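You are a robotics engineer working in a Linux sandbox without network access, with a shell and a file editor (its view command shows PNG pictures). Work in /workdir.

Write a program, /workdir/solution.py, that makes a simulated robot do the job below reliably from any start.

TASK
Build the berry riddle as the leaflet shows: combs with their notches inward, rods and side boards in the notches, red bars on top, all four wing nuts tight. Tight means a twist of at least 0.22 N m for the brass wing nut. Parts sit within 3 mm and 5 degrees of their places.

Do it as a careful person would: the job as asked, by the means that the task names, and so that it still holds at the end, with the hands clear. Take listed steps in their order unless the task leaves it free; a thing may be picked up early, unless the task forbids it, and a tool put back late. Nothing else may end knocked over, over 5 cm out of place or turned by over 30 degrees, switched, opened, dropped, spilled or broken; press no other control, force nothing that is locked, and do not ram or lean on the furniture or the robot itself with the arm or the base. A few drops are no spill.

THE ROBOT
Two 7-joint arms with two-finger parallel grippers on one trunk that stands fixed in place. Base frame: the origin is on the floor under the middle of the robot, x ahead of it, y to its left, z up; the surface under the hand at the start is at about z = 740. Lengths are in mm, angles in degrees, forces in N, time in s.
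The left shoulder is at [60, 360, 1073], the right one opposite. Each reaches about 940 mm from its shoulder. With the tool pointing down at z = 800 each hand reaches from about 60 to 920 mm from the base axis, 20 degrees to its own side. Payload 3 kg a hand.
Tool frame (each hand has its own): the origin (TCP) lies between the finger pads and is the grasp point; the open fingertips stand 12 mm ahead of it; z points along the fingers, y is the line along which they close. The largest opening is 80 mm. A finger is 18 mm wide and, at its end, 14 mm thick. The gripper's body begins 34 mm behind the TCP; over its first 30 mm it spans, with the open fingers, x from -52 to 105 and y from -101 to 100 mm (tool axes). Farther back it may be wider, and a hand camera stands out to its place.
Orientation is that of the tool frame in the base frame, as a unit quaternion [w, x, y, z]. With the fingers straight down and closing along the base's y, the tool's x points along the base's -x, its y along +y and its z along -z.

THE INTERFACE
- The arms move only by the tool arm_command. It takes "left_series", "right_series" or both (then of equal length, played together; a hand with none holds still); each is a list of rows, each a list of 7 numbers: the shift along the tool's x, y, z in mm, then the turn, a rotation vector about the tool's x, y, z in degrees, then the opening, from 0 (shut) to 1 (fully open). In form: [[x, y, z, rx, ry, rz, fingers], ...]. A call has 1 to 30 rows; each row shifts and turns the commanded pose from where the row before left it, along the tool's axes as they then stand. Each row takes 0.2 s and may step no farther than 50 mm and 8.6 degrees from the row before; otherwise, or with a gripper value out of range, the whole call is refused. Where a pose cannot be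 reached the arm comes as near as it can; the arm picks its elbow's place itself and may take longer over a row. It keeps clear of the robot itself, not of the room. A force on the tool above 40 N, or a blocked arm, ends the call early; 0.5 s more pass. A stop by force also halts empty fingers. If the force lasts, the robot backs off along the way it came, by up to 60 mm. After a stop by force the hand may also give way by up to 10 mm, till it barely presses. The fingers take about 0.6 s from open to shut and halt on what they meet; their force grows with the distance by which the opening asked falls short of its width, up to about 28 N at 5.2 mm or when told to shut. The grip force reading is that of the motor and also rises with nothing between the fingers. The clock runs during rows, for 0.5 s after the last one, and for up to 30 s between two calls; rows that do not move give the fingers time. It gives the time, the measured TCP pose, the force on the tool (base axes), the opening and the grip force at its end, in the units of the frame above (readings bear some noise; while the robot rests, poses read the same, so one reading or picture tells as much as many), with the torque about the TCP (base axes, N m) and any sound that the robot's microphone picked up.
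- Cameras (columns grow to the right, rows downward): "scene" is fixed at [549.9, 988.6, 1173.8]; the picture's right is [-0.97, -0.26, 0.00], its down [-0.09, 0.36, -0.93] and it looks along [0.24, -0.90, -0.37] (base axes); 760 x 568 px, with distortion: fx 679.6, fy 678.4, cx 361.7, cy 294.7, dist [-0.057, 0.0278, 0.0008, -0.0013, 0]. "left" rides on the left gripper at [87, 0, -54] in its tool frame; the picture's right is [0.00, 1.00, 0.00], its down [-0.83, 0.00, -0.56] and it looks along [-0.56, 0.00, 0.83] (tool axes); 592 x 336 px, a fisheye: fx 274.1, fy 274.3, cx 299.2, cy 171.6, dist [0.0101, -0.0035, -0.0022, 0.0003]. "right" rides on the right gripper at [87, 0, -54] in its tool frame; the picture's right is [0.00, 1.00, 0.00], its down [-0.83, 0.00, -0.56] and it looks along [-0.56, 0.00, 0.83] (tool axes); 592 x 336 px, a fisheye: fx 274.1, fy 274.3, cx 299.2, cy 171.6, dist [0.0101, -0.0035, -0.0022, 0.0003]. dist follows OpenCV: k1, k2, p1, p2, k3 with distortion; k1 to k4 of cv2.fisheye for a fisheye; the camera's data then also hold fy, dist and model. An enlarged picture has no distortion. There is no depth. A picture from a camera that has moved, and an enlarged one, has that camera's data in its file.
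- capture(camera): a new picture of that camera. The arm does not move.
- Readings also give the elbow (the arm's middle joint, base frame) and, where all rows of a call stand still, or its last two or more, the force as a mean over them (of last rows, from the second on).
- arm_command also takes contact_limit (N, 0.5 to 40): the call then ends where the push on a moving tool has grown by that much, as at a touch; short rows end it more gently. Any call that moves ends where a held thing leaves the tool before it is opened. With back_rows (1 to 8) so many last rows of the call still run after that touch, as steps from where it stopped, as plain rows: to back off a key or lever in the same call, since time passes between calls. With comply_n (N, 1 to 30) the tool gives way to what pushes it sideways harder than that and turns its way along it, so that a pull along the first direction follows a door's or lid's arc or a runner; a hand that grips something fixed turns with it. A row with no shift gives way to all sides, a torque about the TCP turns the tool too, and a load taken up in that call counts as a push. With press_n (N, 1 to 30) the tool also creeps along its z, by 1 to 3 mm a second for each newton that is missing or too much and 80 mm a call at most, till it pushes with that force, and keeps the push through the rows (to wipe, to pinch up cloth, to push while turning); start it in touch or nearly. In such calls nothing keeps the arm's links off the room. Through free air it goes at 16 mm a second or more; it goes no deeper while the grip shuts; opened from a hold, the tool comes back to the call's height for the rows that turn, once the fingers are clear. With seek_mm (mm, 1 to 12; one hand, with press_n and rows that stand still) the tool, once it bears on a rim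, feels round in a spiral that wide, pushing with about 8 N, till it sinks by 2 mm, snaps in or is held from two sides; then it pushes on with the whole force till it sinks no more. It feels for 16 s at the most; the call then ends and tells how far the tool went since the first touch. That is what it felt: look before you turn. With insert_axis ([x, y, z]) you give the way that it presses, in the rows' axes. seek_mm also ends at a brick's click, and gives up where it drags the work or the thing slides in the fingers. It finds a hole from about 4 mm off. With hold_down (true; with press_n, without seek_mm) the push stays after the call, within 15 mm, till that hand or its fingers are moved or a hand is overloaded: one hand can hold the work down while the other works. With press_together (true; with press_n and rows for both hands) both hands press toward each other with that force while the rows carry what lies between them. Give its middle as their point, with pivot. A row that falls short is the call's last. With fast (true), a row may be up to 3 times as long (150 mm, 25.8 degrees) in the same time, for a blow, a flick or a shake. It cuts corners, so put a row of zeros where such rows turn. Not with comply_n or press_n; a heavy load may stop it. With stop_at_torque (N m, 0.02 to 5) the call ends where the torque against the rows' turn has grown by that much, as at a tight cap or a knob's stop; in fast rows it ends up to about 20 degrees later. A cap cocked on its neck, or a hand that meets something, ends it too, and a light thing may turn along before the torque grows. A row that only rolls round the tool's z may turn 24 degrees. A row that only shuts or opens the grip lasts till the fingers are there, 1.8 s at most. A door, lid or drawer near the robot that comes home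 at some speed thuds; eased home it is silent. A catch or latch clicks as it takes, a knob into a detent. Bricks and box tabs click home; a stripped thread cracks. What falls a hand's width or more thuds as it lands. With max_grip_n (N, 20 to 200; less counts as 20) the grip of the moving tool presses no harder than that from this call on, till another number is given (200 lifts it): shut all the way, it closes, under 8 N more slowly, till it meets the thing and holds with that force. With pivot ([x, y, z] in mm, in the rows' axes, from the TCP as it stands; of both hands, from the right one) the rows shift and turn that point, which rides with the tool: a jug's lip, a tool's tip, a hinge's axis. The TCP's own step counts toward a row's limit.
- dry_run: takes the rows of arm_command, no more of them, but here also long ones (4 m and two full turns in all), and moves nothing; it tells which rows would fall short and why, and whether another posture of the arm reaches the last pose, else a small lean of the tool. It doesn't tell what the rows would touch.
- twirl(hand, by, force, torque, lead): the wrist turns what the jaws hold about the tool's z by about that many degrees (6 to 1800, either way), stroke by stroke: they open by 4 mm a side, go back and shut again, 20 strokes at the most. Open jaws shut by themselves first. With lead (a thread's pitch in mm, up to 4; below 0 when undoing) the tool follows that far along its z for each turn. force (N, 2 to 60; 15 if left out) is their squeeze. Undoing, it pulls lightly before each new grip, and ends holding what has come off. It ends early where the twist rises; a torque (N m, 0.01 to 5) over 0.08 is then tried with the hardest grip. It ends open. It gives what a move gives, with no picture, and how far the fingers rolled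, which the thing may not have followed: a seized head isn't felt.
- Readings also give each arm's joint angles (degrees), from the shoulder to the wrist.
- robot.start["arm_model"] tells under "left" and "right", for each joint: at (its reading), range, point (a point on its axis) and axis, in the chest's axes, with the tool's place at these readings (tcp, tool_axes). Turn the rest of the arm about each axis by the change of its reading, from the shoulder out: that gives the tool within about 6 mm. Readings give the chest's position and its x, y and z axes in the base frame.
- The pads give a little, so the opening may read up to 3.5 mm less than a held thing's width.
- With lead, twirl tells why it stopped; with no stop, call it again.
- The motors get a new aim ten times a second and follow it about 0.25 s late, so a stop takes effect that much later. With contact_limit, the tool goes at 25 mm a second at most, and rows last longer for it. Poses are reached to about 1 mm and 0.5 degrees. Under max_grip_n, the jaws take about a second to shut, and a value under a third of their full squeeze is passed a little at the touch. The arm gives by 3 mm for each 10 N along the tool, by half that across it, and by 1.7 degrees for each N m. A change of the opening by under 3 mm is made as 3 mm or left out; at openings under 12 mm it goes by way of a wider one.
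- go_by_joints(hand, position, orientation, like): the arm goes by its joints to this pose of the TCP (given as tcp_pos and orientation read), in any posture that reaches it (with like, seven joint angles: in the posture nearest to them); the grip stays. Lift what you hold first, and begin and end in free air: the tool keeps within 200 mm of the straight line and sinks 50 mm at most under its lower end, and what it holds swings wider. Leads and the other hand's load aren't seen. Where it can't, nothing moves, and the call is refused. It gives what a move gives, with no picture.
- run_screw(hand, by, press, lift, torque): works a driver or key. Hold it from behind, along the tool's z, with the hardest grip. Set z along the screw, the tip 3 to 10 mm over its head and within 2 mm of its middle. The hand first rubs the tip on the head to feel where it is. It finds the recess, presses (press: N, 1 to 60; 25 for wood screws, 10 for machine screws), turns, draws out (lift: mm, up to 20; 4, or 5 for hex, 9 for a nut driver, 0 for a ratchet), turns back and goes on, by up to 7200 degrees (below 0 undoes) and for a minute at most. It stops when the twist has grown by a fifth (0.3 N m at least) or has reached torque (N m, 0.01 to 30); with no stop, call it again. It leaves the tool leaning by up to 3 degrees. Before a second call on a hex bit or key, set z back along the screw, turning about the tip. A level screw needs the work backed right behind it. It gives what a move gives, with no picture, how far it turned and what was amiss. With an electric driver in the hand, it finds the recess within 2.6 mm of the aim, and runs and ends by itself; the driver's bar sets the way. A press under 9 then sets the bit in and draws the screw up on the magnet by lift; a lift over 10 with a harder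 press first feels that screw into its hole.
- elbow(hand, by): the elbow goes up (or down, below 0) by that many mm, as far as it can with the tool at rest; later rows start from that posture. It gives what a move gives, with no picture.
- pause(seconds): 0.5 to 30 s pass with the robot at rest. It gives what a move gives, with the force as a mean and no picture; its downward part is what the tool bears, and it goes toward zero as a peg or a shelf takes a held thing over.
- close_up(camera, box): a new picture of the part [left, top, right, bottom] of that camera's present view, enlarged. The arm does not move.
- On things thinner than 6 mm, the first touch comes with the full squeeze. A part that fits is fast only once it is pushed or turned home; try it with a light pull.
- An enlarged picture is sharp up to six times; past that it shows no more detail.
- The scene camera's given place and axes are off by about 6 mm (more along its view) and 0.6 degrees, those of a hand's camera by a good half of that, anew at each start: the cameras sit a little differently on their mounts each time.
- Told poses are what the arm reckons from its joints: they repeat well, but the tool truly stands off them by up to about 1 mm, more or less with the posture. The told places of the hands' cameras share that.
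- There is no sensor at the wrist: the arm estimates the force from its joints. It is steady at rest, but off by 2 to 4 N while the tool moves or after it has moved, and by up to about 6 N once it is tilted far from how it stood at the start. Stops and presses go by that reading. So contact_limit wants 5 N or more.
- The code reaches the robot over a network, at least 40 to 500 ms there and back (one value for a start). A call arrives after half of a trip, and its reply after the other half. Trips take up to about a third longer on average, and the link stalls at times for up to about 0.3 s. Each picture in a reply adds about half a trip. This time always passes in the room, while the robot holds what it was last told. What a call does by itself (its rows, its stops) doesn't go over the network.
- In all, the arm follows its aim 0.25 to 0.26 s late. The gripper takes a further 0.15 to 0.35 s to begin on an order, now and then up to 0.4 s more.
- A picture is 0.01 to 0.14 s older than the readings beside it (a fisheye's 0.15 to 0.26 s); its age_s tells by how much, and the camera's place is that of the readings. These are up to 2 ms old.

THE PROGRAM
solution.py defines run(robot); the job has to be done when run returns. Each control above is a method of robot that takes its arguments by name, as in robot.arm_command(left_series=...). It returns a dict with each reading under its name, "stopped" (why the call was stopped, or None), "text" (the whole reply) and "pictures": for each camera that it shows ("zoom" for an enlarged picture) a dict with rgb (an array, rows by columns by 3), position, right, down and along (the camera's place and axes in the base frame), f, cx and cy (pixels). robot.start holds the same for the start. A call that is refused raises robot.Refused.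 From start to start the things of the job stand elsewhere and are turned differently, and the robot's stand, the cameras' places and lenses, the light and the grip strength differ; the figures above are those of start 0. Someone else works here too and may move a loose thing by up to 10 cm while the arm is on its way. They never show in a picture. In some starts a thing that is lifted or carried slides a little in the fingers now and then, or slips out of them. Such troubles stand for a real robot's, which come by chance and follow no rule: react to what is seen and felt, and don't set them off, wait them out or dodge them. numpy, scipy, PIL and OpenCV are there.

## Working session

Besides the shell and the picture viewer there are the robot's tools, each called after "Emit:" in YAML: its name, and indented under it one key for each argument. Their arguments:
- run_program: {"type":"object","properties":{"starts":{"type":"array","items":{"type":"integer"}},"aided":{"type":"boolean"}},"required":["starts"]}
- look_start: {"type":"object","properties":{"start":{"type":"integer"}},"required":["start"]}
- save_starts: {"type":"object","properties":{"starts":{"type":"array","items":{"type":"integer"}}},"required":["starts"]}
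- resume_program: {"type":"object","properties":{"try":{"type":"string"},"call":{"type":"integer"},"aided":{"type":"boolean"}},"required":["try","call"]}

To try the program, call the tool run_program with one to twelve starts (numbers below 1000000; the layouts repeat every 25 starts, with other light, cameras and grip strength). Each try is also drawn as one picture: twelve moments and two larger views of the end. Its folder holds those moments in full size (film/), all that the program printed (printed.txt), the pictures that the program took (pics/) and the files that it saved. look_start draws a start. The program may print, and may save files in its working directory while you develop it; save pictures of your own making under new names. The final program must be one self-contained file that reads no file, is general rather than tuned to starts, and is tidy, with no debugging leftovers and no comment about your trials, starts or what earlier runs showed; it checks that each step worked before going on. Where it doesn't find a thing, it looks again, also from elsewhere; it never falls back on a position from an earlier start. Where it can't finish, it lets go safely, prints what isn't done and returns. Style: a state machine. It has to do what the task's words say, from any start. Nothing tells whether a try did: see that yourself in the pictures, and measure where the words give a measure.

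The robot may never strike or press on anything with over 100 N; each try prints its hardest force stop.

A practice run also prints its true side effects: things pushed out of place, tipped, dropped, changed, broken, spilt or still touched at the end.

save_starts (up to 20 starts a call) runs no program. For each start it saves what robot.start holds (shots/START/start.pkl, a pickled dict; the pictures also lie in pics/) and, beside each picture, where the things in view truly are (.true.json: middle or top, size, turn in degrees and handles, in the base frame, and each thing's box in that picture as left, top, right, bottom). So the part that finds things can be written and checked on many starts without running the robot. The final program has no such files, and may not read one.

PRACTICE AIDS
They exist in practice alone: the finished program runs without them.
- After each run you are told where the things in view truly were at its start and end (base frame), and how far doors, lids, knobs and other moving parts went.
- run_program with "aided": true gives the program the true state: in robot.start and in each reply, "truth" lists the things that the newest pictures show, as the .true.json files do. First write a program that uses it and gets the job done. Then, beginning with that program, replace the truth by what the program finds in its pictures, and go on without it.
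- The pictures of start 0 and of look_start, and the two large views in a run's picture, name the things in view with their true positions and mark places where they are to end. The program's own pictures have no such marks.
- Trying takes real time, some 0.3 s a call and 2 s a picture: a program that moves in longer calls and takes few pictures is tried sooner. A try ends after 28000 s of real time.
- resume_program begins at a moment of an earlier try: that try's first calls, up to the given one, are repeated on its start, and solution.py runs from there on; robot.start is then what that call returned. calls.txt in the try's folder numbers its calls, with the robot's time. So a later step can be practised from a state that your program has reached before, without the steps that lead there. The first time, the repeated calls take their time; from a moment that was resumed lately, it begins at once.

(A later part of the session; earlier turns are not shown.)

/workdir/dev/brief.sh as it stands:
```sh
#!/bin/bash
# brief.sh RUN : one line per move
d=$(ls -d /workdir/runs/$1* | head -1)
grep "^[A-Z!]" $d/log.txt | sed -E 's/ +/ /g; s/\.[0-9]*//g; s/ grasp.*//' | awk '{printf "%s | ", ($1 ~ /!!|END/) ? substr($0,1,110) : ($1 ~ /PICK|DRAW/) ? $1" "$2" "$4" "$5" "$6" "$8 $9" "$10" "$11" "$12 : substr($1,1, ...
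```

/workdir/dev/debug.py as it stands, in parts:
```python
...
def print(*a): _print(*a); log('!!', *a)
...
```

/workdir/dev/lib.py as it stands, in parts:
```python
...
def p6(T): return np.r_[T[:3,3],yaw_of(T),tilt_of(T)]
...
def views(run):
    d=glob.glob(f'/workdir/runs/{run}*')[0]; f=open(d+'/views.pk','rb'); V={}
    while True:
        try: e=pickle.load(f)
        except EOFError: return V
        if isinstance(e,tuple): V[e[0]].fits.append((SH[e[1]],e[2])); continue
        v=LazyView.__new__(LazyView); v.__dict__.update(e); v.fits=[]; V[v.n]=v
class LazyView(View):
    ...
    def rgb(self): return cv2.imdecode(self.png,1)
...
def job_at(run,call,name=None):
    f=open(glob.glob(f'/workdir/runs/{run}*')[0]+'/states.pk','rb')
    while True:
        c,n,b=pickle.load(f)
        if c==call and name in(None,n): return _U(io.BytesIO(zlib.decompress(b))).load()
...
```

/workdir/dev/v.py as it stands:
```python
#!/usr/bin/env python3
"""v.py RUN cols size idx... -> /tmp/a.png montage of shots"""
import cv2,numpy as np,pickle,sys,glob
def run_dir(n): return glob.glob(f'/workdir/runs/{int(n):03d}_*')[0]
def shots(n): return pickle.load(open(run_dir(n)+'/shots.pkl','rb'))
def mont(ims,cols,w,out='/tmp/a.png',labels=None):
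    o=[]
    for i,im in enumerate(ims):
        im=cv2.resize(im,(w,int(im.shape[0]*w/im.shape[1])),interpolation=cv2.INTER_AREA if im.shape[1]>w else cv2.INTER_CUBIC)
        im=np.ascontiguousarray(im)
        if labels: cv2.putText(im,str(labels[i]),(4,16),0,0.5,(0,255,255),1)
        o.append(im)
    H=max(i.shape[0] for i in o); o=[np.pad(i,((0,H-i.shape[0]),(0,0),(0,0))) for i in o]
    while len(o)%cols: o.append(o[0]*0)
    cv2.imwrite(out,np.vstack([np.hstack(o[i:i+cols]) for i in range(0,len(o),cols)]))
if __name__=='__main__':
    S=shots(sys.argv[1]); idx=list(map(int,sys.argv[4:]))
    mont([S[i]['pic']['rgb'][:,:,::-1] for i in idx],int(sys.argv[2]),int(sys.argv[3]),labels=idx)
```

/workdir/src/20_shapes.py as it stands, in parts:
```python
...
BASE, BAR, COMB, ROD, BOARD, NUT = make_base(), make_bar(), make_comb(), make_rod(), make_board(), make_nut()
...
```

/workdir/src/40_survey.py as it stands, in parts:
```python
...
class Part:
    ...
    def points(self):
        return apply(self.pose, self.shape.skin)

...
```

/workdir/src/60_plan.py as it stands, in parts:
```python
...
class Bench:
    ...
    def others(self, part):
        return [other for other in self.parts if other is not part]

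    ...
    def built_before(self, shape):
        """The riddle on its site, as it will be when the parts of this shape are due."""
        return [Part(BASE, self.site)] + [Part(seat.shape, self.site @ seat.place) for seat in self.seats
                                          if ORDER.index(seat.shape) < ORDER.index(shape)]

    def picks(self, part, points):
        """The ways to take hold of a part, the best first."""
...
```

```bash
cd /workdir && sed -n 330,640p src/70_states.py
```

```text
        if not self.move and len(bench.built) > 1:
            bench.site = bench.base.pose
            return State.CHOOSE
        return State.DRAW_BASE if self.move else self.stuck("the base cannot be gripped")

    def park_one(self, choices, keep_clear=()):
        if self.parkings < MOST_PARKINGS:
            for part, seat in choices:
                for target in [seat] if seat else self.bench.seats_by_need(part):
                    self.move = self.bench.plan_park(part, target, keep_clear)
                    if self.move:
                        self.parkings += 1
                        return State.PICK
        return self.stuck("no way is found to fetch the next part")

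    def stuck(self, reason):
        print(reason)
        return State.RECOVER if self.surveys < 4 else State.FINISH

    # ------------------------------------------------------------ moving things on the table

    def take_hold(self):
        """Looks at the part from above and from close by, and shuts the fingers on it."""
        move, arm, part, width = self.move, self.use(self.move.arm), self.move.part, self.move.grip.width
        arm.travel(move.lifted, gap=move.gap)
        view = arm.look(np.concatenate([part.points, apply(move.tool, corners(box(-90, 90, -90, 90, 0, 0)))]))
        self.refit(part, [view], ON_TABLE[part.shape])
        self.watch_neighbours(view, move.tool)
        arm.demand(arm.go(move.lifted, at_height(move.tool, max(move.tool[2, 3] + 32, TABLE_Z + 58)), stride=30))
        view = arm.look(around(part.points, move.tool @ shift(x=30), 110 if part.shape is BASE else 75), margin=25)
        self.refit(part, [view], np.array(ON_TABLE[part.shape]) / 2)
        over = at_height(move.tool, arm.aim[2, 3])
        arm.demand(arm.go(over))
        arm.align(over, max(0.5, (move.gap - width) / 6))
        arm.demand(arm.sink(arm.pose[2, 3] - move.tool[2, 3], 5, limit=7))
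        if not arm.shut(width):
            raise Setback(f"the fingers did not shut on the {part.shape.name}")
        return centred(inverse(arm.pose) @ part.pose, move.grasp)

    def draw_base(self):
        arm, bench = self.move.arm, self.bench
        in_hand = self.take_hold()
        way = [base.pose @ inverse(in_hand) for base in bench.base_sweep(bench.site)[1:]]
        arm.demand(arm.go(*way, stride=8, contact_limit=25))
        bench.set_base(arm.pose @ in_hand)
        self.let_go()
        self.refit_riddle([self.overlook(heading(arm.aim))])
        return State.SURVEY

    def pick(self):
        move, arm = self.move, self.move.arm
        self.held = self.take_hold()
        self.origin, self.attempts = move.part.pose, 0
        arm.demand(arm.go(raised(arm.aim, 16), stride=4, rest=0))
        arm.travel(at_height(arm.aim, move.lifted[2, 3]))
        self.measure_held(arm.look(self.held_points()))
        return State.APPROACH if move.seat else State.HAND_OVER if move.onward else State.PARK

    def hand_over(self):
        """Both hands lean to their own sides, a quarter turn apart, and the other one takes the part by its far end."""
        giver, part, onward = self.arm, self.move.part, self.move.onward
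        taker, lean = onward.arm, part.shape.rolled((self.move.roll + onward.roll) / 2)
        giver.travel(min((self.tool_for(flat_pose(*MEETING, yaw) @ lean) for yaw in (0, 180)), key=lambda tool: tool[1, 2] * giver.side))
        self.demand_held(giver.look(self.held_points()))
        tool, back = part.pose @ onward.grasp, shift(z=-50)
        taker.travel(shift(y=120 * taker.side) @ tool @ back, gap=onward.gap)
        taken = not (taker.go(tool @ back, stride=25) or taker.go(tool, stride=5, contact_limit=8)) and taker.shut(onward.grip.width)
        leaver = giver if taken else taker
        if taken:
            self.arm, self.move, self.origin = taker, onward, onward.goal
            self.held = centred(inverse(taker.pose) @ part.pose, onward.grasp)
        leaver.open(min(leaver.gap + 16, FULL_GAP))
        leaver.demand(leaver.go(leaver.aim @ back, shift(y=120 * leaver.side) @ leaver.aim @ back, stride=20, rest=0))
        self.use(self.arm)
        if not taken:
            raise Setback(f"the {taker.name} hand did not get hold of the {part.shape.name}")
        return State.PARK

    def park(self):
        """Sets the carried part down on the table. If it touches too early, it has slid in the fingers or something is there."""
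        move, arm, part = self.move, self.arm, self.move.part
        arm.travel(at_height(self.setting_down(move.goal), TRAVEL_Z))
        seen = self.measure_held(arm.look(self.held_points()))
        tool = self.setting_down(move.goal)
        arm.demand(arm.go(at_height(tool, TRAVEL_Z), raised(tool, 48), stride=30, rest=0))
        arm.sink(48.4, 5, limit=6)
        part.pose = move.goal
        if seen and arm.pose[2, 3] > tool[2, 3] + 4:
            self.attempts += 1
            if self.attempts % 2:
                return State.PARK
            self.bench.free[cells(part.points)] = False
            raise Setback(f"the {part.shape.name} met something over the table")
        self.let_go()
        self.surveys = 0
        if self.unsure:
            return State.RECOVER
        arm.travel(at_height(arm.aim, TRAVEL_Z))
        self.refit(part, [arm.look(part.points)], ON_TABLE[part.shape])
        return State.CHOOSE

    # ------------------------------------------------------------ building in

    def approach(self):
        """Carries the part over the riddle, and measures that."""
        view = self.overlook(heading(self.tool_for(self.seat_pose())))
        self.move.part.pose = view.tool @ self.held
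        self.refit_riddle([view])
        return State.AIM

    def aim(self):
        """Holds the part just over its seat and measures the two against each other."""
        arm, bench, shape = self.arm, self.bench, self.move.part.shape
        on_studs = shape not in (ROD, BOARD)
        hover = raised(self.tool_for(self.seat_pose()), ENTRY[shape] + (13 if on_studs else 6))
        arm.demand(arm.go(at_height(hover, max(arm.aim[2, 3], hover[2, 3])), hover, stride=30))
        if on_studs:
            places = [bench.base.pose @ shift(x, y) for x, y in STUD_PLACES]
            mark = min(places, key=lambda place: distance(place, hover @ shift(x=40)))
            points = apply(mark, corners(box(-8, 8, -8, 8, STUD_TOP - 14, STUD_TOP)))
        else:
            comb = min(bench.open_combs(), key=lambda comb: distance(comb.pose, hover @ MOUNT))
            mark, points = comb.pose, around(comb.points, hover @ shift(x=85), 40)
        view = arm.look(np.concatenate([self.held_points(), points]))
        self.demand_held(view)
        if on_studs:
            play = np.array([1, shape is NUT, 0, 0, 0, 0])   # a comb or a bar hides the stud's top
            found = fit([view], STUD, mark, 3.5 * play, 1.5 * play, bench.solids(bench.base))
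        else:
            found = refine([view], COMB, mark, mark, [0.5, 0.5, 0.2, 0, 0, 0], bench.solids(comb))
        if found.support > GOOD_FIT and found.points > 12 and distance(found.pose, mark) < (4 if found.support > 0.7 else 2.5):
            bench.set_base(shift(*(found.pose[:2, 3] - mark[:2, 3])) @ bench.base.pose)
        hover = raised(self.tool_for(self.seat_pose()), ENTRY[shape] + 3) @ shift(*FEELERS[self.attempts])
        arm.demand(arm.go(raised(hover, 3), hover, stride=8))
        arm.align(hover, *{BOARD: (0.35, 120), ROD: (0.6, 60)}.get(shape, (0.5, 0)))
        return State.ENTER

    def lower(self, depth):
        """Lowers the carried part, and tells whether it went freely or was pushed up in the fingers."""
        arm, shape, before = self.arm, self.move.part.shape, self.held
        bottom = arm.aim[2, 3] - depth
        stopped = arm.sink(depth, 2, limit=6)
        if shape is NUT:
            stopped = arm.pose[2, 3] > bottom + 2.5
        self.demand_held(arm.look(self.held_points()))
        near_end = np.sign(before[0, 0]) * shape.boxes[:, 1, 0].max() * X
        return not stopped and abs(apply(self.held, near_end) - apply(before, near_end))[2] < 2.2

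    def set_outward(self, by):
        """Combs and bars are set outward within their play, which leaves room for the rods and boards."""
        outward = unit((self.seat_pose()[:3, 3] - self.bench.base.pose[:3, 3]) * (X + Y))
        self.arm.demand(self.arm.go(shift(*outward * by) @ self.arm.aim, stride=1))

    def enter(self):
        """Lowers the part a little way into its seat; a bar has to pass the ends of the boards as well."""
        move, arm, shape = self.move, self.arm, self.move.part.shape
        top = arm.aim
        entered = self.lower(3 + min({COMB: 11, BAR: 10, NUT: PLAIN_TIP - 0.5}.get(shape, 7), ENTRY[shape] - move.short))
        if entered and shape is BAR:
            self.set_outward(1.3 + 0.3 * self.attempts)
            entered = self.lower(9)
        if entered:
            return State.SEAT
        self.attempts += 1
        arm.demand(arm.go(raised(top, 8), stride=5))
        if self.attempts == len(FEELERS):
            raise Setback(f"the {shape.name} does not go into its seat")
        return State.APPROACH if self.attempts % 3 == 1 else State.AIM

    def seat(self):
        """Lowers the part home and lets it go."""
        move, arm, shape = self.move, self.arm, self.move.part.shape
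        goal = self.seat_pose()
        if shape is COMB:
            arm.demand(arm.sink(arm.aim[2, 3] - self.tool_for(goal)[2, 3] - 2, 5, limit=10))
            self.set_outward(1.6)
        if shape is NUT:
            arm.open(WING_GAP)
            self.held, move.part.pose = None, raised(goal, ENTRY[NUT] - PLAIN_TIP)
        else:
            if not move.short:
                arm.sink(arm.aim[2, 3] - self.tool_for(goal)[2, 3] + 0.3, 4, limit=8)
            move.part.pose = goal
            self.let_go()
        self.bench.build_in(move.part, move.seat)
        self.surveys = 0
        return State.TIGHTEN if shape is NUT else State.CHECK

    # ------------------------------------------------------------ the nuts

    def measure_nut(self):
        """Fits the nut on its stud, and tells how high it stands over the bar."""
        nut, home = self.move.part, self.bench.place_of(self.move.seat)
        view = self.arm.look(apply(home, corners(box(-18, 18, -18, 18, 0, 26))), margin=45)
        nut.pose = fit_on_stud([view], flat_pose(*home[:2, 3], nut.pose[2, 3], yaw_of(nut.pose))).pose
        return nut.pose[2, 3] - home[2, 3]

    def grip_nut(self, start):
        """Goes round the wings with open fingers, and shuts them on the hub."""
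        arm = self.arm
        arm.opening, arm.least_gap = WING_GAP / FULL_GAP, 0.0
        arm.demand(arm.play([STILL] + arm.path(arm.aim, [start], 9)))
        if not arm.shut(self.move.grip.width):
            if arm.gap < 2 * STUD_RADIUS + 1:
                self.move.seat.part = None
            raise Setback("the fingers did not shut on the nut")

    def turn_nut(self, end, pace, press, enough):
        """Turns the gripped nut till the hand is at the end of its stroke; tells whether the twist became enough."""
        arm = self.arm
        while (way := (heading(arm.aim) - heading(end) + 90) % 360 - 90) > 2:
            count = math.ceil(way / pace)
            stopped = arm.play([np.array([0, 0, way / 360 * PITCH + press, 0, 0, way]) / count] * count, stop_at_torque=0.35)
            press = 0.0
            if stopped or arm.twist > enough / 2:
                for _ in range(6):
                    arm.play([np.array([0, 0, 0, 0, 0, 4]), STILL, STILL])
                    if not enough / 4 < arm.twist < enough:
                        break
                if arm.twist >= enough:
                    return True
        return False

    def tighten(self):
        """Runs the nut down in half turns, the last ones slowly.

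        The twist that it bears is the reading with the fingers shut, less the reading when they have opened.
        """
        seat, nut, arm = self.move.seat, self.move.part, self.move.arm
        last = arm.azimuth(nut.pose) + arm.side * np.mean(arm.roll_range) - 90

        def at(yaw):
            return tool_pose(*self.bench.place_of(seat)[:2, 3], TURNING_Z, yaw)

        def along_wings():
            return at(last + 15 + (yaw_of(nut.pose) - last - 15) % 180)

        if distance(arm.aim, at(0)) > 12:
            self.use(arm)
            self.refit_riddle([self.overlook(heading(along_wings()))])
            arm.travel(raised(along_wings(), 22), gap=WING_GAP)
            arm.demand(arm.sink(22, 5, limit=7))
        height, start, idle = self.measure_nut(), along_wings(), 0.0
        for _ in range(30):
            self.grip_nut(start)
            if self.turn_nut(at(last), 22.5 if height > 1.6 else 6, 1.2 * (height > 5), idle + TIGHT + 0.12):
                loaded = arm.twist
                arm.open(WING_GAP)
                idle, nut.pose = arm.twist, flat_pose(*nut.pose[:2, 3], self.bench.place_of(seat)[2, 3], heading(arm.aim) + 32)
                height, start = self.measure_nut(), along_wings()
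                if loaded - idle >= TIGHT:
                    break
            else:
                start, height = at(last + 180), height - PITCH * ((heading(start) - last) % 360) / 360
        else:
            raise Setback("the nut does not become tight")
        arm.demand(arm.go(raised(arm.aim, 24), stride=12, rest=0))
        if height > 2.5:
            raise Setback("the nut binds before it is down")
        seat.tight = True
        return State.CHOOSE

    # ------------------------------------------------------------ setbacks and the end

    def free_hand(self):
        """Lets go, and rises."""
        arm = self.arm
        self.held = None
        if arm.aim[2, 3] < TRAVEL_Z - 1:
            if arm.gap > 1 and not arm.opening:
                arm.open(arm.gap + RELEASE_GAP)
            arm.least_gap = 0.0
            arm.travel(at_height(arm.aim, TRAVEL_Z))

    def recover(self):
        """A part that the hand still holds goes back, or to another free place; then the robot looks at how things stand."""
        if self.uncalibrated:
            return State.CALIBRATE
        self.unsure, self.attempts = True, 0
        if self.held is not None and self.arm.least_gap:
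            move = dataclasses.replace(self.move, goal=self.origin, seat=None, onward=None)
            if self.move.goal is self.origin or Part(move.part.shape, self.origin).astray:
                move = self.bench.plan_park(move.part, picks=[move]) or move
            self.move = move
            return State.PARK
        if self.held is not None or self.arm.aim[2, 3] < TRAVEL_Z - 1:
            self.mishap = self.arm.pose
        self.free_hand()
        return State.CHECK if len(self.bench.built) > 1 and self.riddle_seen else State.SURVEY

    def finish(self):
        """Sets down what the hand may hold, clears the hands away and tells what is left to do."""
        for seat in self.bench.seats:
            if not seat.part:
                print(f"Not done: a {seat.shape.name} is not in its place.")
            elif seat.shape is NUT and not seat.tight:
                print("Not done: a nut is not tight.")
        if self.held is not None and self.arm.least_gap:
            tool = self.setting_down(self.origin)
            self.arm.travel(at_height(tool, TRAVEL_Z), tolerance=30)
            self.arm.sink(TRAVEL_Z - tool[2, 3], 5, limit=6)
        self.free_hand()
        self.use(None)
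        return None


def run(robot):
    job, state = Job(robot), State.CALIBRATE
    while state:
        state = job.step(state)
```

```bash
cd /workdir && cat dev/lib.py 2>/dev/null | head -80; cat py; dev/brief.sh 032_start65 | head -80
```

```text
import sys,glob; sys.path.insert(0,'/workdir/dev')
for _f in sorted(glob.glob('/workdir/src/*.py')): exec(compile(open(_f).read(),_f,'exec'))
from v import *
np.set_printoptions(precision=2,suppress=True,linewidth=200)
def draw(view,items,others=(),scale=1,im=None):
    if im is None: im=cv2.resize(view.rgb[:,:,::-1],None,fx=scale,fy=scale,interpolation=cv2.INTER_CUBIC).copy()
    for shape,pose in items:
        s=Scan(view,shape,pose,others)
        if not len(s.points): continue
        pl,w=s.peaks(2)
        for p,a,b in zip(s.pixels,pl,w):
            q=(p+0.5)*scale-0.5
            cv2.circle(im,(int(q[0]*16),int(q[1]*16)),14,(0,255,0) if abs(a)<1.2 and b>.25 else (255,0,255),-1,cv2.LINE_AA,4)
    return im
def p6(T): return np.r_[T[:3,3],yaw_of(T),tilt_of(T)]
def rect(view,T,u0,u1,v0,v1,s=8,grid=True):
    """picture of the plane z=0 of frame T"""
    us=np.arange(u0,u1,1/s); vs=np.arange(v1,v0,-1/s); U,Vv=np.meshgrid(us,vs)
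    px,_=view.project(apply(T,np.c_[U.ravel(),Vv.ravel(),0*U.ravel()]))
    im=cv2.remap(view.rgb[:,:,::-1],px.reshape(*U.shape,2).astype(np.float32),None,cv2.INTER_CUBIC)
    if grid:
        im=im.copy()
        for u in range(int(np.ceil(u0)),int(u1)):
            x=int(round((u-u0)*s)); cv2.line(im,(x,0),(x,10 if u%5==0 else 4),(255,255,255),1)
            if u%10==0: cv2.putText(im,str(u),(x-8,22),0,.35,(0,255,255),1)
        for v in range(int(np.ceil(v0)),int(v1)):
            y=int(round((v1-v)*s)); cv2.line(im,(0,y),(10 if v%5==0 else 4,y),(255,255,255),1)
            if v%10==0: cv2.putText(im,str(v),(12,y+3),0,.35,(0,255,255),1)
    return im
def edges_along(view,T,a,b,w,thr=2.0):
    a=np.array(a,float);b=np.array(b,float);w=np.array(w,float); L=np.linalg.norm(b-a); t=np.arange(0,L,0.05)
    P=a+np.outer(t/L,b-a); P=P[:,None]+np.linspace(-1,1,15)[None,:,None]*w
    px,_=view.project(apply(T,P.reshape(-1,3))); c=sample(view.lab,px.reshape(len(t),15,2)).mean(1)
    g=np.linalg.norm(ndimage.gaussian_filter1d(c,3,axis=0,order=1),axis=1)*20
    k=np.where((g>thr)&(g>=ndimage.maximum_filter1d(g,21)))[0]; ax=np.argmax(abs(b-a))
    return ' '.join('%.2f(%d)'%(P[i,7,ax],g[i]) for i in k)
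import pickle
def load_views(path):
    out,truth=pickle.load(open(path,'rb')); cor={'left':np.eye(4),'right':np.eye(4)}; V=[]
    for tag,d in out:
        v=View.__new__(View); v.__dict__.update(d); v.corrections=cor; v.tag=tag
        v.lab=cv2.cvtColor(cv2.GaussianBlur(v.rgb.astype(np.float32)/255,(0,0),0.7),cv2.COLOR_RGB2Lab); V.append(v)
    return V,truth,cor
NAMES={'riddle base':BASE,'birch rod':ROD,'notched comb':COMB,'side board':BOARD,'clamp bar':BAR,'brass wing nut':NUT}
def true_parts(truth):
    out=[]
    for t in truth:
        if t['name'] not in NAMES: continue
        s=NAMES[t['name']]; x,y,z=t['centre']
        out.append((s,flat_pose(x,y,z if s is ROD else z-t['size'][2]/2,t['yaw']+(90 if s in(COMB,BAR) else 0))))
    return out
SH={s.name:s for s in (BASE,BAR,COMB,ROD,BOARD,NUT,STUD)}; SH.update(studs=STUD,riddle=BASE)
def views(run):
    d=glob.glob(f'/workdir/runs/{run}*')[0]; f=open(d+'/views.pk','rb'); V={}
    while True:
        try: e=pickle.load(f)
        except EOFError: return V
        if isinstance(e,tuple): V[e[0]].fits.append((SH[e[1]],e[2])); continue
        v=LazyView.__new__(LazyView); v.__dict__.update(e); v.fits=[]; V[v.n]=v
class LazyView(View):
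    def rgb(self): return cv2.imdecode(self.png,1)
    def lab(self): return cv2.cvtColor(cv2.GaussianBlur(self.rgb.astype(np.float32)/255,(0,0),0.7),cv2.COLOR_RGB2Lab)
def recal(V):
    cor=V[1].corrections={'left':np.eye(4),'right':np.eye(4)}
    for v in V.values(): v.corrections=cor
    for o in (1,6):
        vs=[V[i] for i in range(o,o+5)]; b=Survey(vs[:1]).find({BASE:1},[])[0]
        F=[fit([v],BASE,b.pose,[14,14,7,2,2,2]) for v in vs]
        T,e=calibrate_camera(vs,BASE,flat_pose(*b.pose[:2,3],740,yaw_of(b.pose)),F)
        print([round(f.support,2) for f in F],p6(T),round(e,2),difference(np.eye(4),cor[vs[0].hand]))
import io,zlib,types
class _U(pickle.Unpickler):
    def persistent_load(self,i): return SH[i[1]] if i[0]=='shape' else types.SimpleNamespace(Refused=KeyError) if i[0]=='robot' else KeyError if i[0]=='refused' else globals()[i[1]]
def job_at(run,call,name=None):
    f=open(glob.glob(f'/workdir/runs/{run}*')[0]+'/states.pk','rb')
    while True:
        c,n,b=pickle.load(f)
        if c==call and name in(None,n): return _U(io.BytesIO(zlib.decompress(b))).load()
#!/bin/bash
PYTHONPATH=/workdir/dev:$PYTHONPATH exec python3 "$@"
CALc0 | CALc11 | SURc22 | CHOc31 | 
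PICK c31 r115 right board [6510 740 90 0 | PARc42 | CHOc50 | 
PICK c50 r150 right board [679-27 740 90 0 | PARc60 | CHOc68 | 
DRAW_BASE c68 r173 right base [810-24 739 87 0 | SURc80 | CHOc89 | 
PICK c89 r254 right comb [808 -230 740 179 | APPc100 | AIMc102 | ENTc105 | SEAc107 | CHEc112 | CHOc116 | 
PICK c116 r297 right comb [819 -184 740 -0 | APPc126 | AIMc128 | ENTc131 | SEAc133 | CHEc138 | CHOc142 | 
PICK c142 r339 left rod [770388 758 -0 0 | APPc153 | AIMc155 | ENTc158 | SEAc160 | CHEc163 | CHOc167 | 
PICK c167 r374 left rod [770347 758 -0 0 | APPc177 | AIMc179 | ENTc182 | SEAc184 | CHEc187 | CHOc191 | 
PICK c191 r405 left rod [770304 758 -0 0 | APPc201 | AIMc203 | ENTc206 | SEAc208 | CHEc211 | CHOc215 | 
PICK c215 r436 left rod [769262 758 -0 0 | APPc225 | AIMc227 | ENTc230 | SEAc232 | CHEc235 | CHOc239 | 
PICK c239 r471 left rod [724467 746 14 0 | APPc249 | AIMc251 | ENTc254 | SEAc256 | CHEc258 | CHOc262 | 
PICK c262 r499 left rod [770221 758 -0 0 | APPc272 | AIMc274 | ENTc277 | SEAc279 | CHEc281 | CHOc285 | 
PICK c285 r528 left rod [769183 758 179 0 | APPc295 | AIMc297 | ENTc300 | SEAc302 | CHEc304 | CHOc308 | 
PICK c308 r557 right board [738 -472 740 -0 | APPc319 | AIMc321 | ENTc324 | SEAc326 | CHEc329 | CHOc333 | 
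PICK c333 r590 right board [718 -327 740 0 | APPc343 | AIMc345 | ENTc348 | SEAc350 | CHEc353 | CHOc357 | 
PICK c357 r626 right bar [814 -287 740 2 | APPc367 | AIMc369 | ENTc372 | SEAc377 | CHEc380 | CHOc384 | 
PICK c384 r663 right bar [817 -383 740 26 | APPc394 | !! APPROACH: the part has slipped out of the right hand | RECc395 | CHEc395 | SURc399 | CHOc408 | 
PICK c408 r703 right bar [628 -195 740 143 | APPc419 | AIMc421 | ENTc425 | SEAc430 | CHEc433 | CHOc437 | 
PICK c437 r742 right nut [610 -250 740 12 | APPc447 | AIMc449 | ENTc452 | SEAc454 | TIGc455 | CHOc508 | 
PICK c508 r882 right nut [671 -422 740 158 | APPc519 | AIMc521 | ENTc524 | SEAc526 | TIGc527 | CHOc578 | 
PICK c578 r1074 right nut [666 -274 740 5 | APPc589 | AIMc591 | ENTc594 | SEAc596 | TIGc597 | CHOc656 | 
!! no way is found to fetch the next part | RECc656 | CHEc657 | SURc661 | CHOc670 | 
!! no way is found to fetch the next part | RECc670 | CHEc670 | SURc674 | CHOc683 | 
!! no way is found to fetch the next part | RECc683 | CHEc683 | SURc687 | CHOc696 | 
!! no way is found to fetch the next part | RECc696 | CHEc696 | SURc700 | CHOc709 | 
!! no way is found to fetch the next part | FINc709 | !! Not done: a nut is not in its place | END c710 t1412 r1352 {'left': array([3, 2, 1, 0, 0, 0]), 'right': array([ 1, 1, 4, -0, -0 , 0])} | 
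```

```bash
cd /workdir && cat > /tmp/t1.py <<'E'
from lib import *
for call,name in ((31,'CHOOSE'),(68,'CHOOSE'),(89,'CHOOSE'),(408,'CHOOSE'),(437,'CHOOSE'),(656,'CHOOSE'),(709,'CHOOSE')):
    j=job_at('032_start65',call,name); b=j.bench
    print(call,'base',p6(b.base.pose),'site',None if b.site is None else p6(b.site))
    for p in b.loose:
        if p.shape is NUT:
            fin=b.points(b.built_before(NUT)) if b.site is not None else None
            print('   ',p6(p.pose),p.astray,len(b.picks(p,b.points(b.others(p)))), None if fin is None else len(b.picks(p,fin)))
V=views('032_start65'); n=max(V); 
ims=[V[k].rgb[:,:,::-1] for k in sorted(V)[-4:]]
ims=[cv2.resize(i,(700,int(700*i.shape[0]/i.shape[1]))) for i in ims]
h=max(i.shape[0] for i in ims); ims=[cv2.copyMakeBorder(i,0,h-i.shape[0],0,0,0) for i in ims]
cv2.imwrite('/tmp/a.png',np.vstack([np.hstack(ims[:2]),np.hstack(ims[2:])]))
E
./py /tmp/t1.py
```

```text
31 base [810.49 -24.7  739.96  87.95   0.  ] site None
    [ 671.03 -422.6   740.    157.95    0.  ] False 69 None
    [ 666.02 -274.91  740.      5.05    0.  ] False 55 None
    [ 618.96 -158.11  740.     17.9     0.  ] False 81 None
    [ 610.29 -250.13  740.     12.56    0.  ] False 70 None
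68 base [810.49 -24.7  739.96  87.95   0.  ] site [679.   0. 740.  90.   0.]
    [ 671.03 -422.6   740.    157.95    0.  ] False 43 74
    [ 666.02 -274.91  740.      5.05    0.  ] False 43 62
    [ 618.96 -158.11  740.     17.9     0.  ] False 88 2
    [ 610.29 -250.13  740.     12.56    0.  ] False 63 67
89 base [680.8   -1.83 740.    89.52   0.  ] site [679.   0. 740.  90.   0.]
    [ 670.79 -422.82  740.    157.85    0.  ] False 43 74
    [ 610.05 -250.35  740.     12.33    0.  ] False 63 67
    [ 665.95 -275.11  740.      4.87    0.  ] False 42 63
    [ 618.81 -158.3   740.     17.7     0.  ] False 5 2
408 base [680.97  -2.   740.08  89.75   0.  ] site [679.   0. 740.  90.   0.]
    [ 671.02 -422.88  740.    158.37    0.  ] False 74 74
    [ 621.95 -153.68  740.    -13.28    0.  ] False 0 0
    [ 610.22 -250.3   740.     12.5     0.  ] False 60 67
    [ 666.31 -274.97  740.      5.12    0.  ] False 29 62
437 base [680.95  -1.64 740.07  89.77   0.  ] site [679.   0. 740.  90.   0.]
    [ 671.02 -422.88  740.    158.37    0.  ] False 74 74
    [ 621.95 -153.68  740.    -13.28    0.  ] False 0 0
    [ 610.22 -250.3   740.     12.5     0.  ] False 64 67
    [ 666.31 -274.97  740.      5.12    0.  ] False 60 62
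656 base [680.15  -1.61 740.    89.94   0.  ] site [679.   0. 740.  90.   0.]
    [ 621.95 -153.68  740.    -13.28    0.  ] False 0 0
709 base [680.46  -3.01 740.    89.5    0.  ] site [679.   0. 740.  90.   0.]
    [ 622.15 -153.6   740.    -12.81    0.  ] False 0 0
```

View /tmp/a.png

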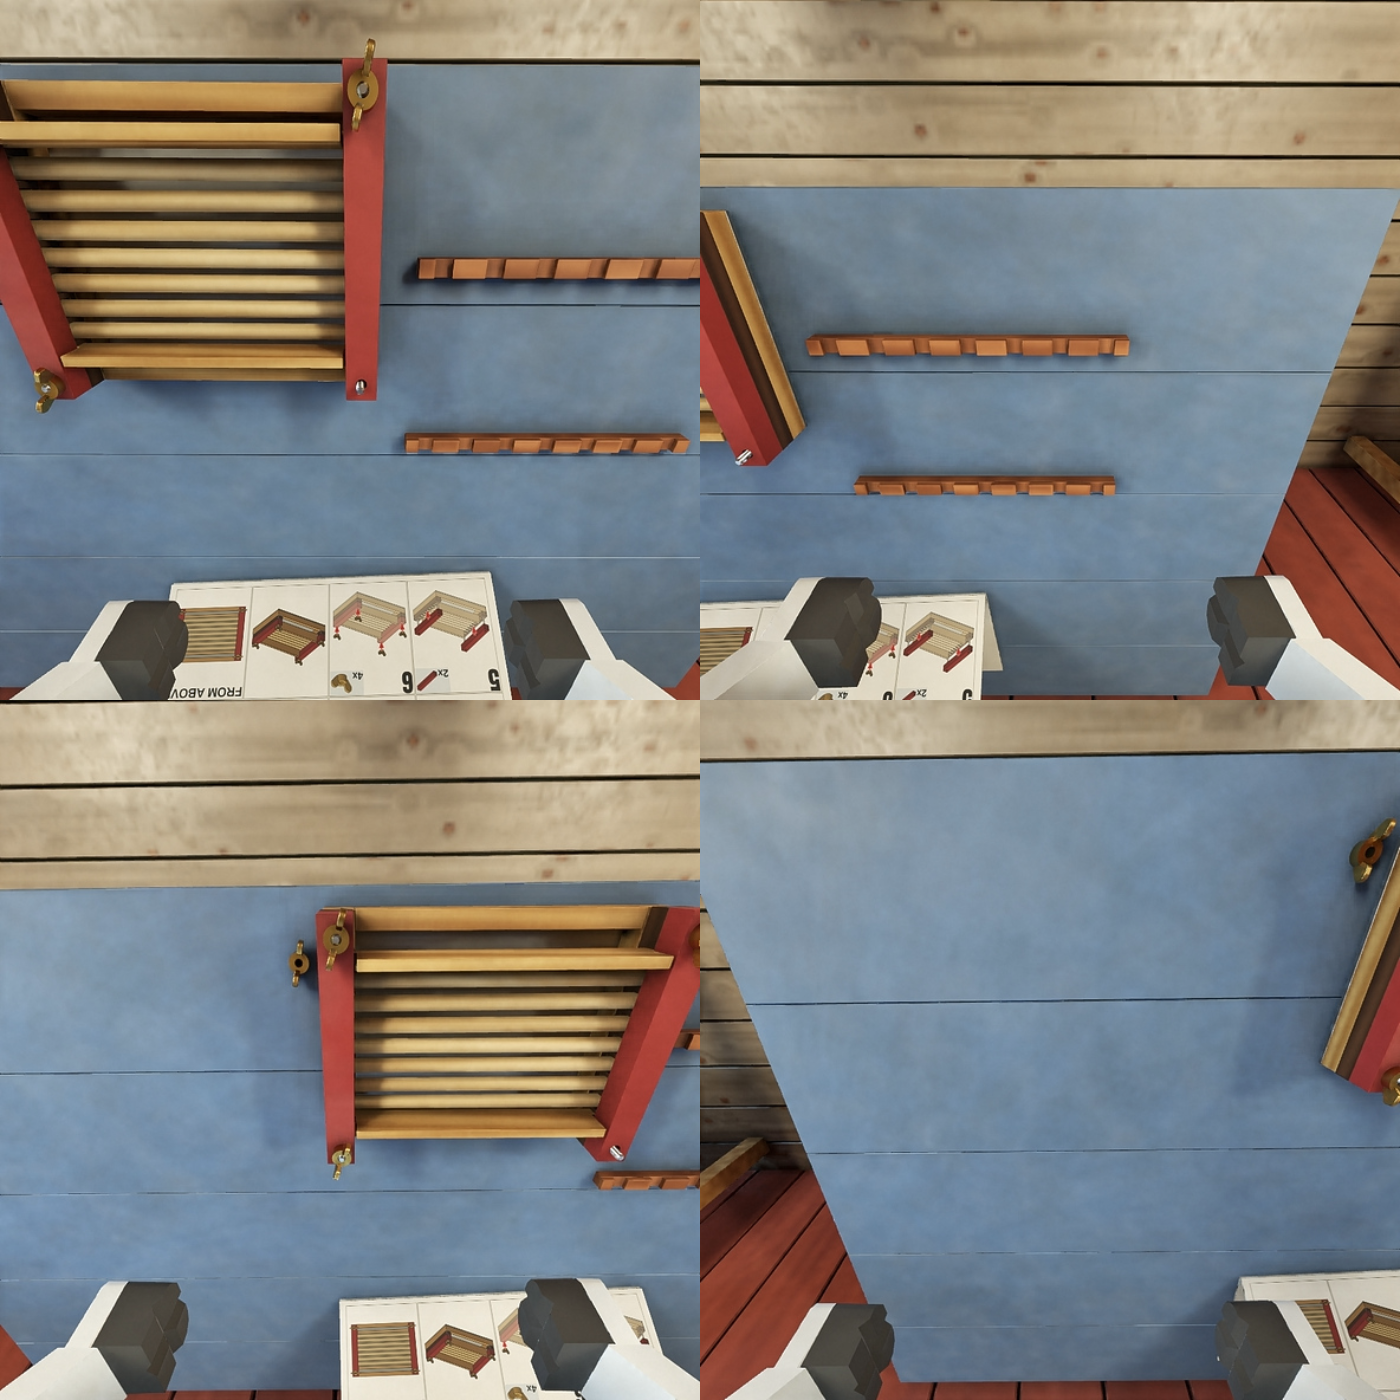

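```bash
cd /workdir && dev/brief.sh 032_start62 | head -24 | cut -c1-600; cat dev/ev.sh; cat dev/show.py
```

```text
CALc0 | CALc11 | SURc22 | CHOc31 | 
PICK c31 r119 left rod [819431 757 173 4] | PARc41 | RECc47 | SURc48 | CHOc57 | 
PICK c57 r222 left board [6180 739 96 0 | PARc68 | CHOc76 | 
PICK c76 r252 right board [669-42 740 92 0 | PARc87 | CHOc95 | 
DRAW_BASE c95 r282 right base [807-9 739 90 0 | SURc107 | CHOc116 | 
PICK c116 r340 right comb [796 -187 739 2 | APPc127 | AIMc129 | ENTc132 | SEAc134 | CHEc139 | CHOc143 | 
PICK c143 r382 right comb [815 -242 740 -178 | !! PICK: the part has slipped out of the right hand | RECc152 | CHEc152 | SURc156 | CHOc165 | 
PICK c165 r432 right comb [811 -243 740 -177 | APPc176 | AIMc178 | ENTc181 | APPc184 | AIMc186 | ENTc190 | AIMc193 | ENTc197 | AIMc200 | ENTc203 | APPc206 | AIMc208 | ENTc211 | AIMc214 | ENTc218 | !! ENTER: the comb is not seen in the fingers | RECc220 | PARc220 | RECc226 | CHEc227 | SURc231 | CHOc240 | 
PICK c240 r568 right comb [811 -243 740 -176 | APPc251 | AIMc253 | ENTc258 | APPc261 | AIMc263 | ENTc266 | AIMc269 | ENTc272 | AIMc275 | ENTc278 | APPc281 | AIMc283 | ENTc287 | AIMc290 | ENTc293 | !! ENTER: the comb is not seen in the fingers | RECc295 | PARc295 | RECc301 | CHEc302 | SURc306 | CHOc315 | 
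PICK c315 r704 right comb [811 -242 740 -176 | APPc326 | AIMc328 | ENTc331 | APPc334 | AIMc336 | ENTc339 | AIMc342 | ENTc345 | AIMc348 | ENTc351 | APPc354 | AIMc356 | ENTc359 | AIMc362 | ENTc367 | AIMc370 | ENTc373 | !! ENTER: the comb does not go into its seat | RECc376 | PARc376 | RECc382 | CHEc383 | SURc387 | CHOc396 | 
PICK c396 r813 right comb [811 -242 740 -176 | APPc407 | AIMc409 | ENTc413 | APPc416 | AIMc418 | ENTc422 | AIMc425 | ENTc428 | AIMc431 | ENTc434 | APPc437 | AIMc439 | ENTc442 | AIMc445 | ENTc448 | AIMc451 | !! AIM: the comb is not seen in the fingers | RECc453 | PARc453 | RECc459 | CHEc460 | SURc464 | CHOc473 | 
PICK c473 r939 right comb [811 -245 740 -175 | APPc485 | AIMc487 | ENTc490 | !! ENTER: the comb is not seen in the fingers | RECc492 | PARc492 | RECc498 | CHEc499 | SURc503 | CHOc512 | 
PICK c512 r1014 right comb [811 -245 740 -175 | APPc523 | AIMc525 | ENTc528 | !! ENTER: the comb is not seen in the fingers | RECc530 | PARc530 | RECc536 | CHEc537 | SURc541 | CHOc550 | 
PICK c550 r1085 right comb [794 -246 760 4 | HANc561 | PARc572 | RECc579 | CHEc580 | SURc584 | CHOc593 | 
PICK c593 r1163 left comb [738515 752 179 90 | HANc604 | PARc614 | RECc620 | CHEc621 | SURc625 | CHOc634 | 
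PICK c634 r1234 right comb [829 -136 740 90 | PARc645 | CHOc653 | 
PICK c653 r1261 right comb [839 -184 739 0 | APPc664 | AIMc667 | ENTc670 | SEAc672 | CHEc677 | CHOc681 | 
PICK c681 r1296 left rod [769388 758 0 0 | APPc692 | AIMc694 | ENTc699 | SEAc701 | CHEc704 | CHOc710 | 
PICK c710 r1328 left rod [769348 758 -0 0 | APPc720 | AIMc722 | ENTc725 | SEAc727 | CHEc730 | CHOc734 | 
PICK c734 r1356 left rod [769304 758 -0 0 | APPc744 | AIMc746 | ENTc751 | SEAc753 | CHEc756 | CHOc760 | 
PICK c760 r1387 left rod [769263 758 -0 0 | APPc770 | AIMc772 | ENTc775 | SEAc777 | CHEc780 | CHOc784 | 
PICK c784 r1416 left rod [849 465 746 -179 | APPc794 | AIMc796 | ENTc799 | SEAc801 | CHEc803 | CHOc807 | 
PICK c807 r1445 left rod [769183 758 0 0 | !! PICK: the part has slipped out of the left hand | RECc816 | CHEc816 | SURc820 | CHOc829 | 
PICK c829 r1481 left rod [769222 758 -0 0 | APPc840 | AIMc842 | ENTc845 | SEAc847 | CHEc849 | CHOc853 | 
#!/bin/bash
# ev.sh RUN : only the events round setbacks and strays
d=$(ls -d /workdir/runs/$1* | head -1)
grep -E "CHAOS|^!!|search v|reconsider|^HAND|roll -?[1-9]|^END" $d/log.txt | sed -E 's/ +/ /g; s/\.[0-9]+//g; s/ grasp.*short [0-9]+//; s/array//; s/\[ /[/g; s/ t[0-9]+ r[0-9]+//' | cut -c1-${2:-130} | grep -v "slipped out" | uniq -c | sed -E 's/^ +1 +//; s/^ +//'
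from lib import *
V=views(sys.argv[1]); w=int(sys.argv[2]); idx=[int(a) for a in sys.argv[3:]]
mont([draw(V[i],V[i].fits) for i in idx],min(len(idx),1800//w),w,labels=[f'{i} {V[i].state}' for i in idx])
```

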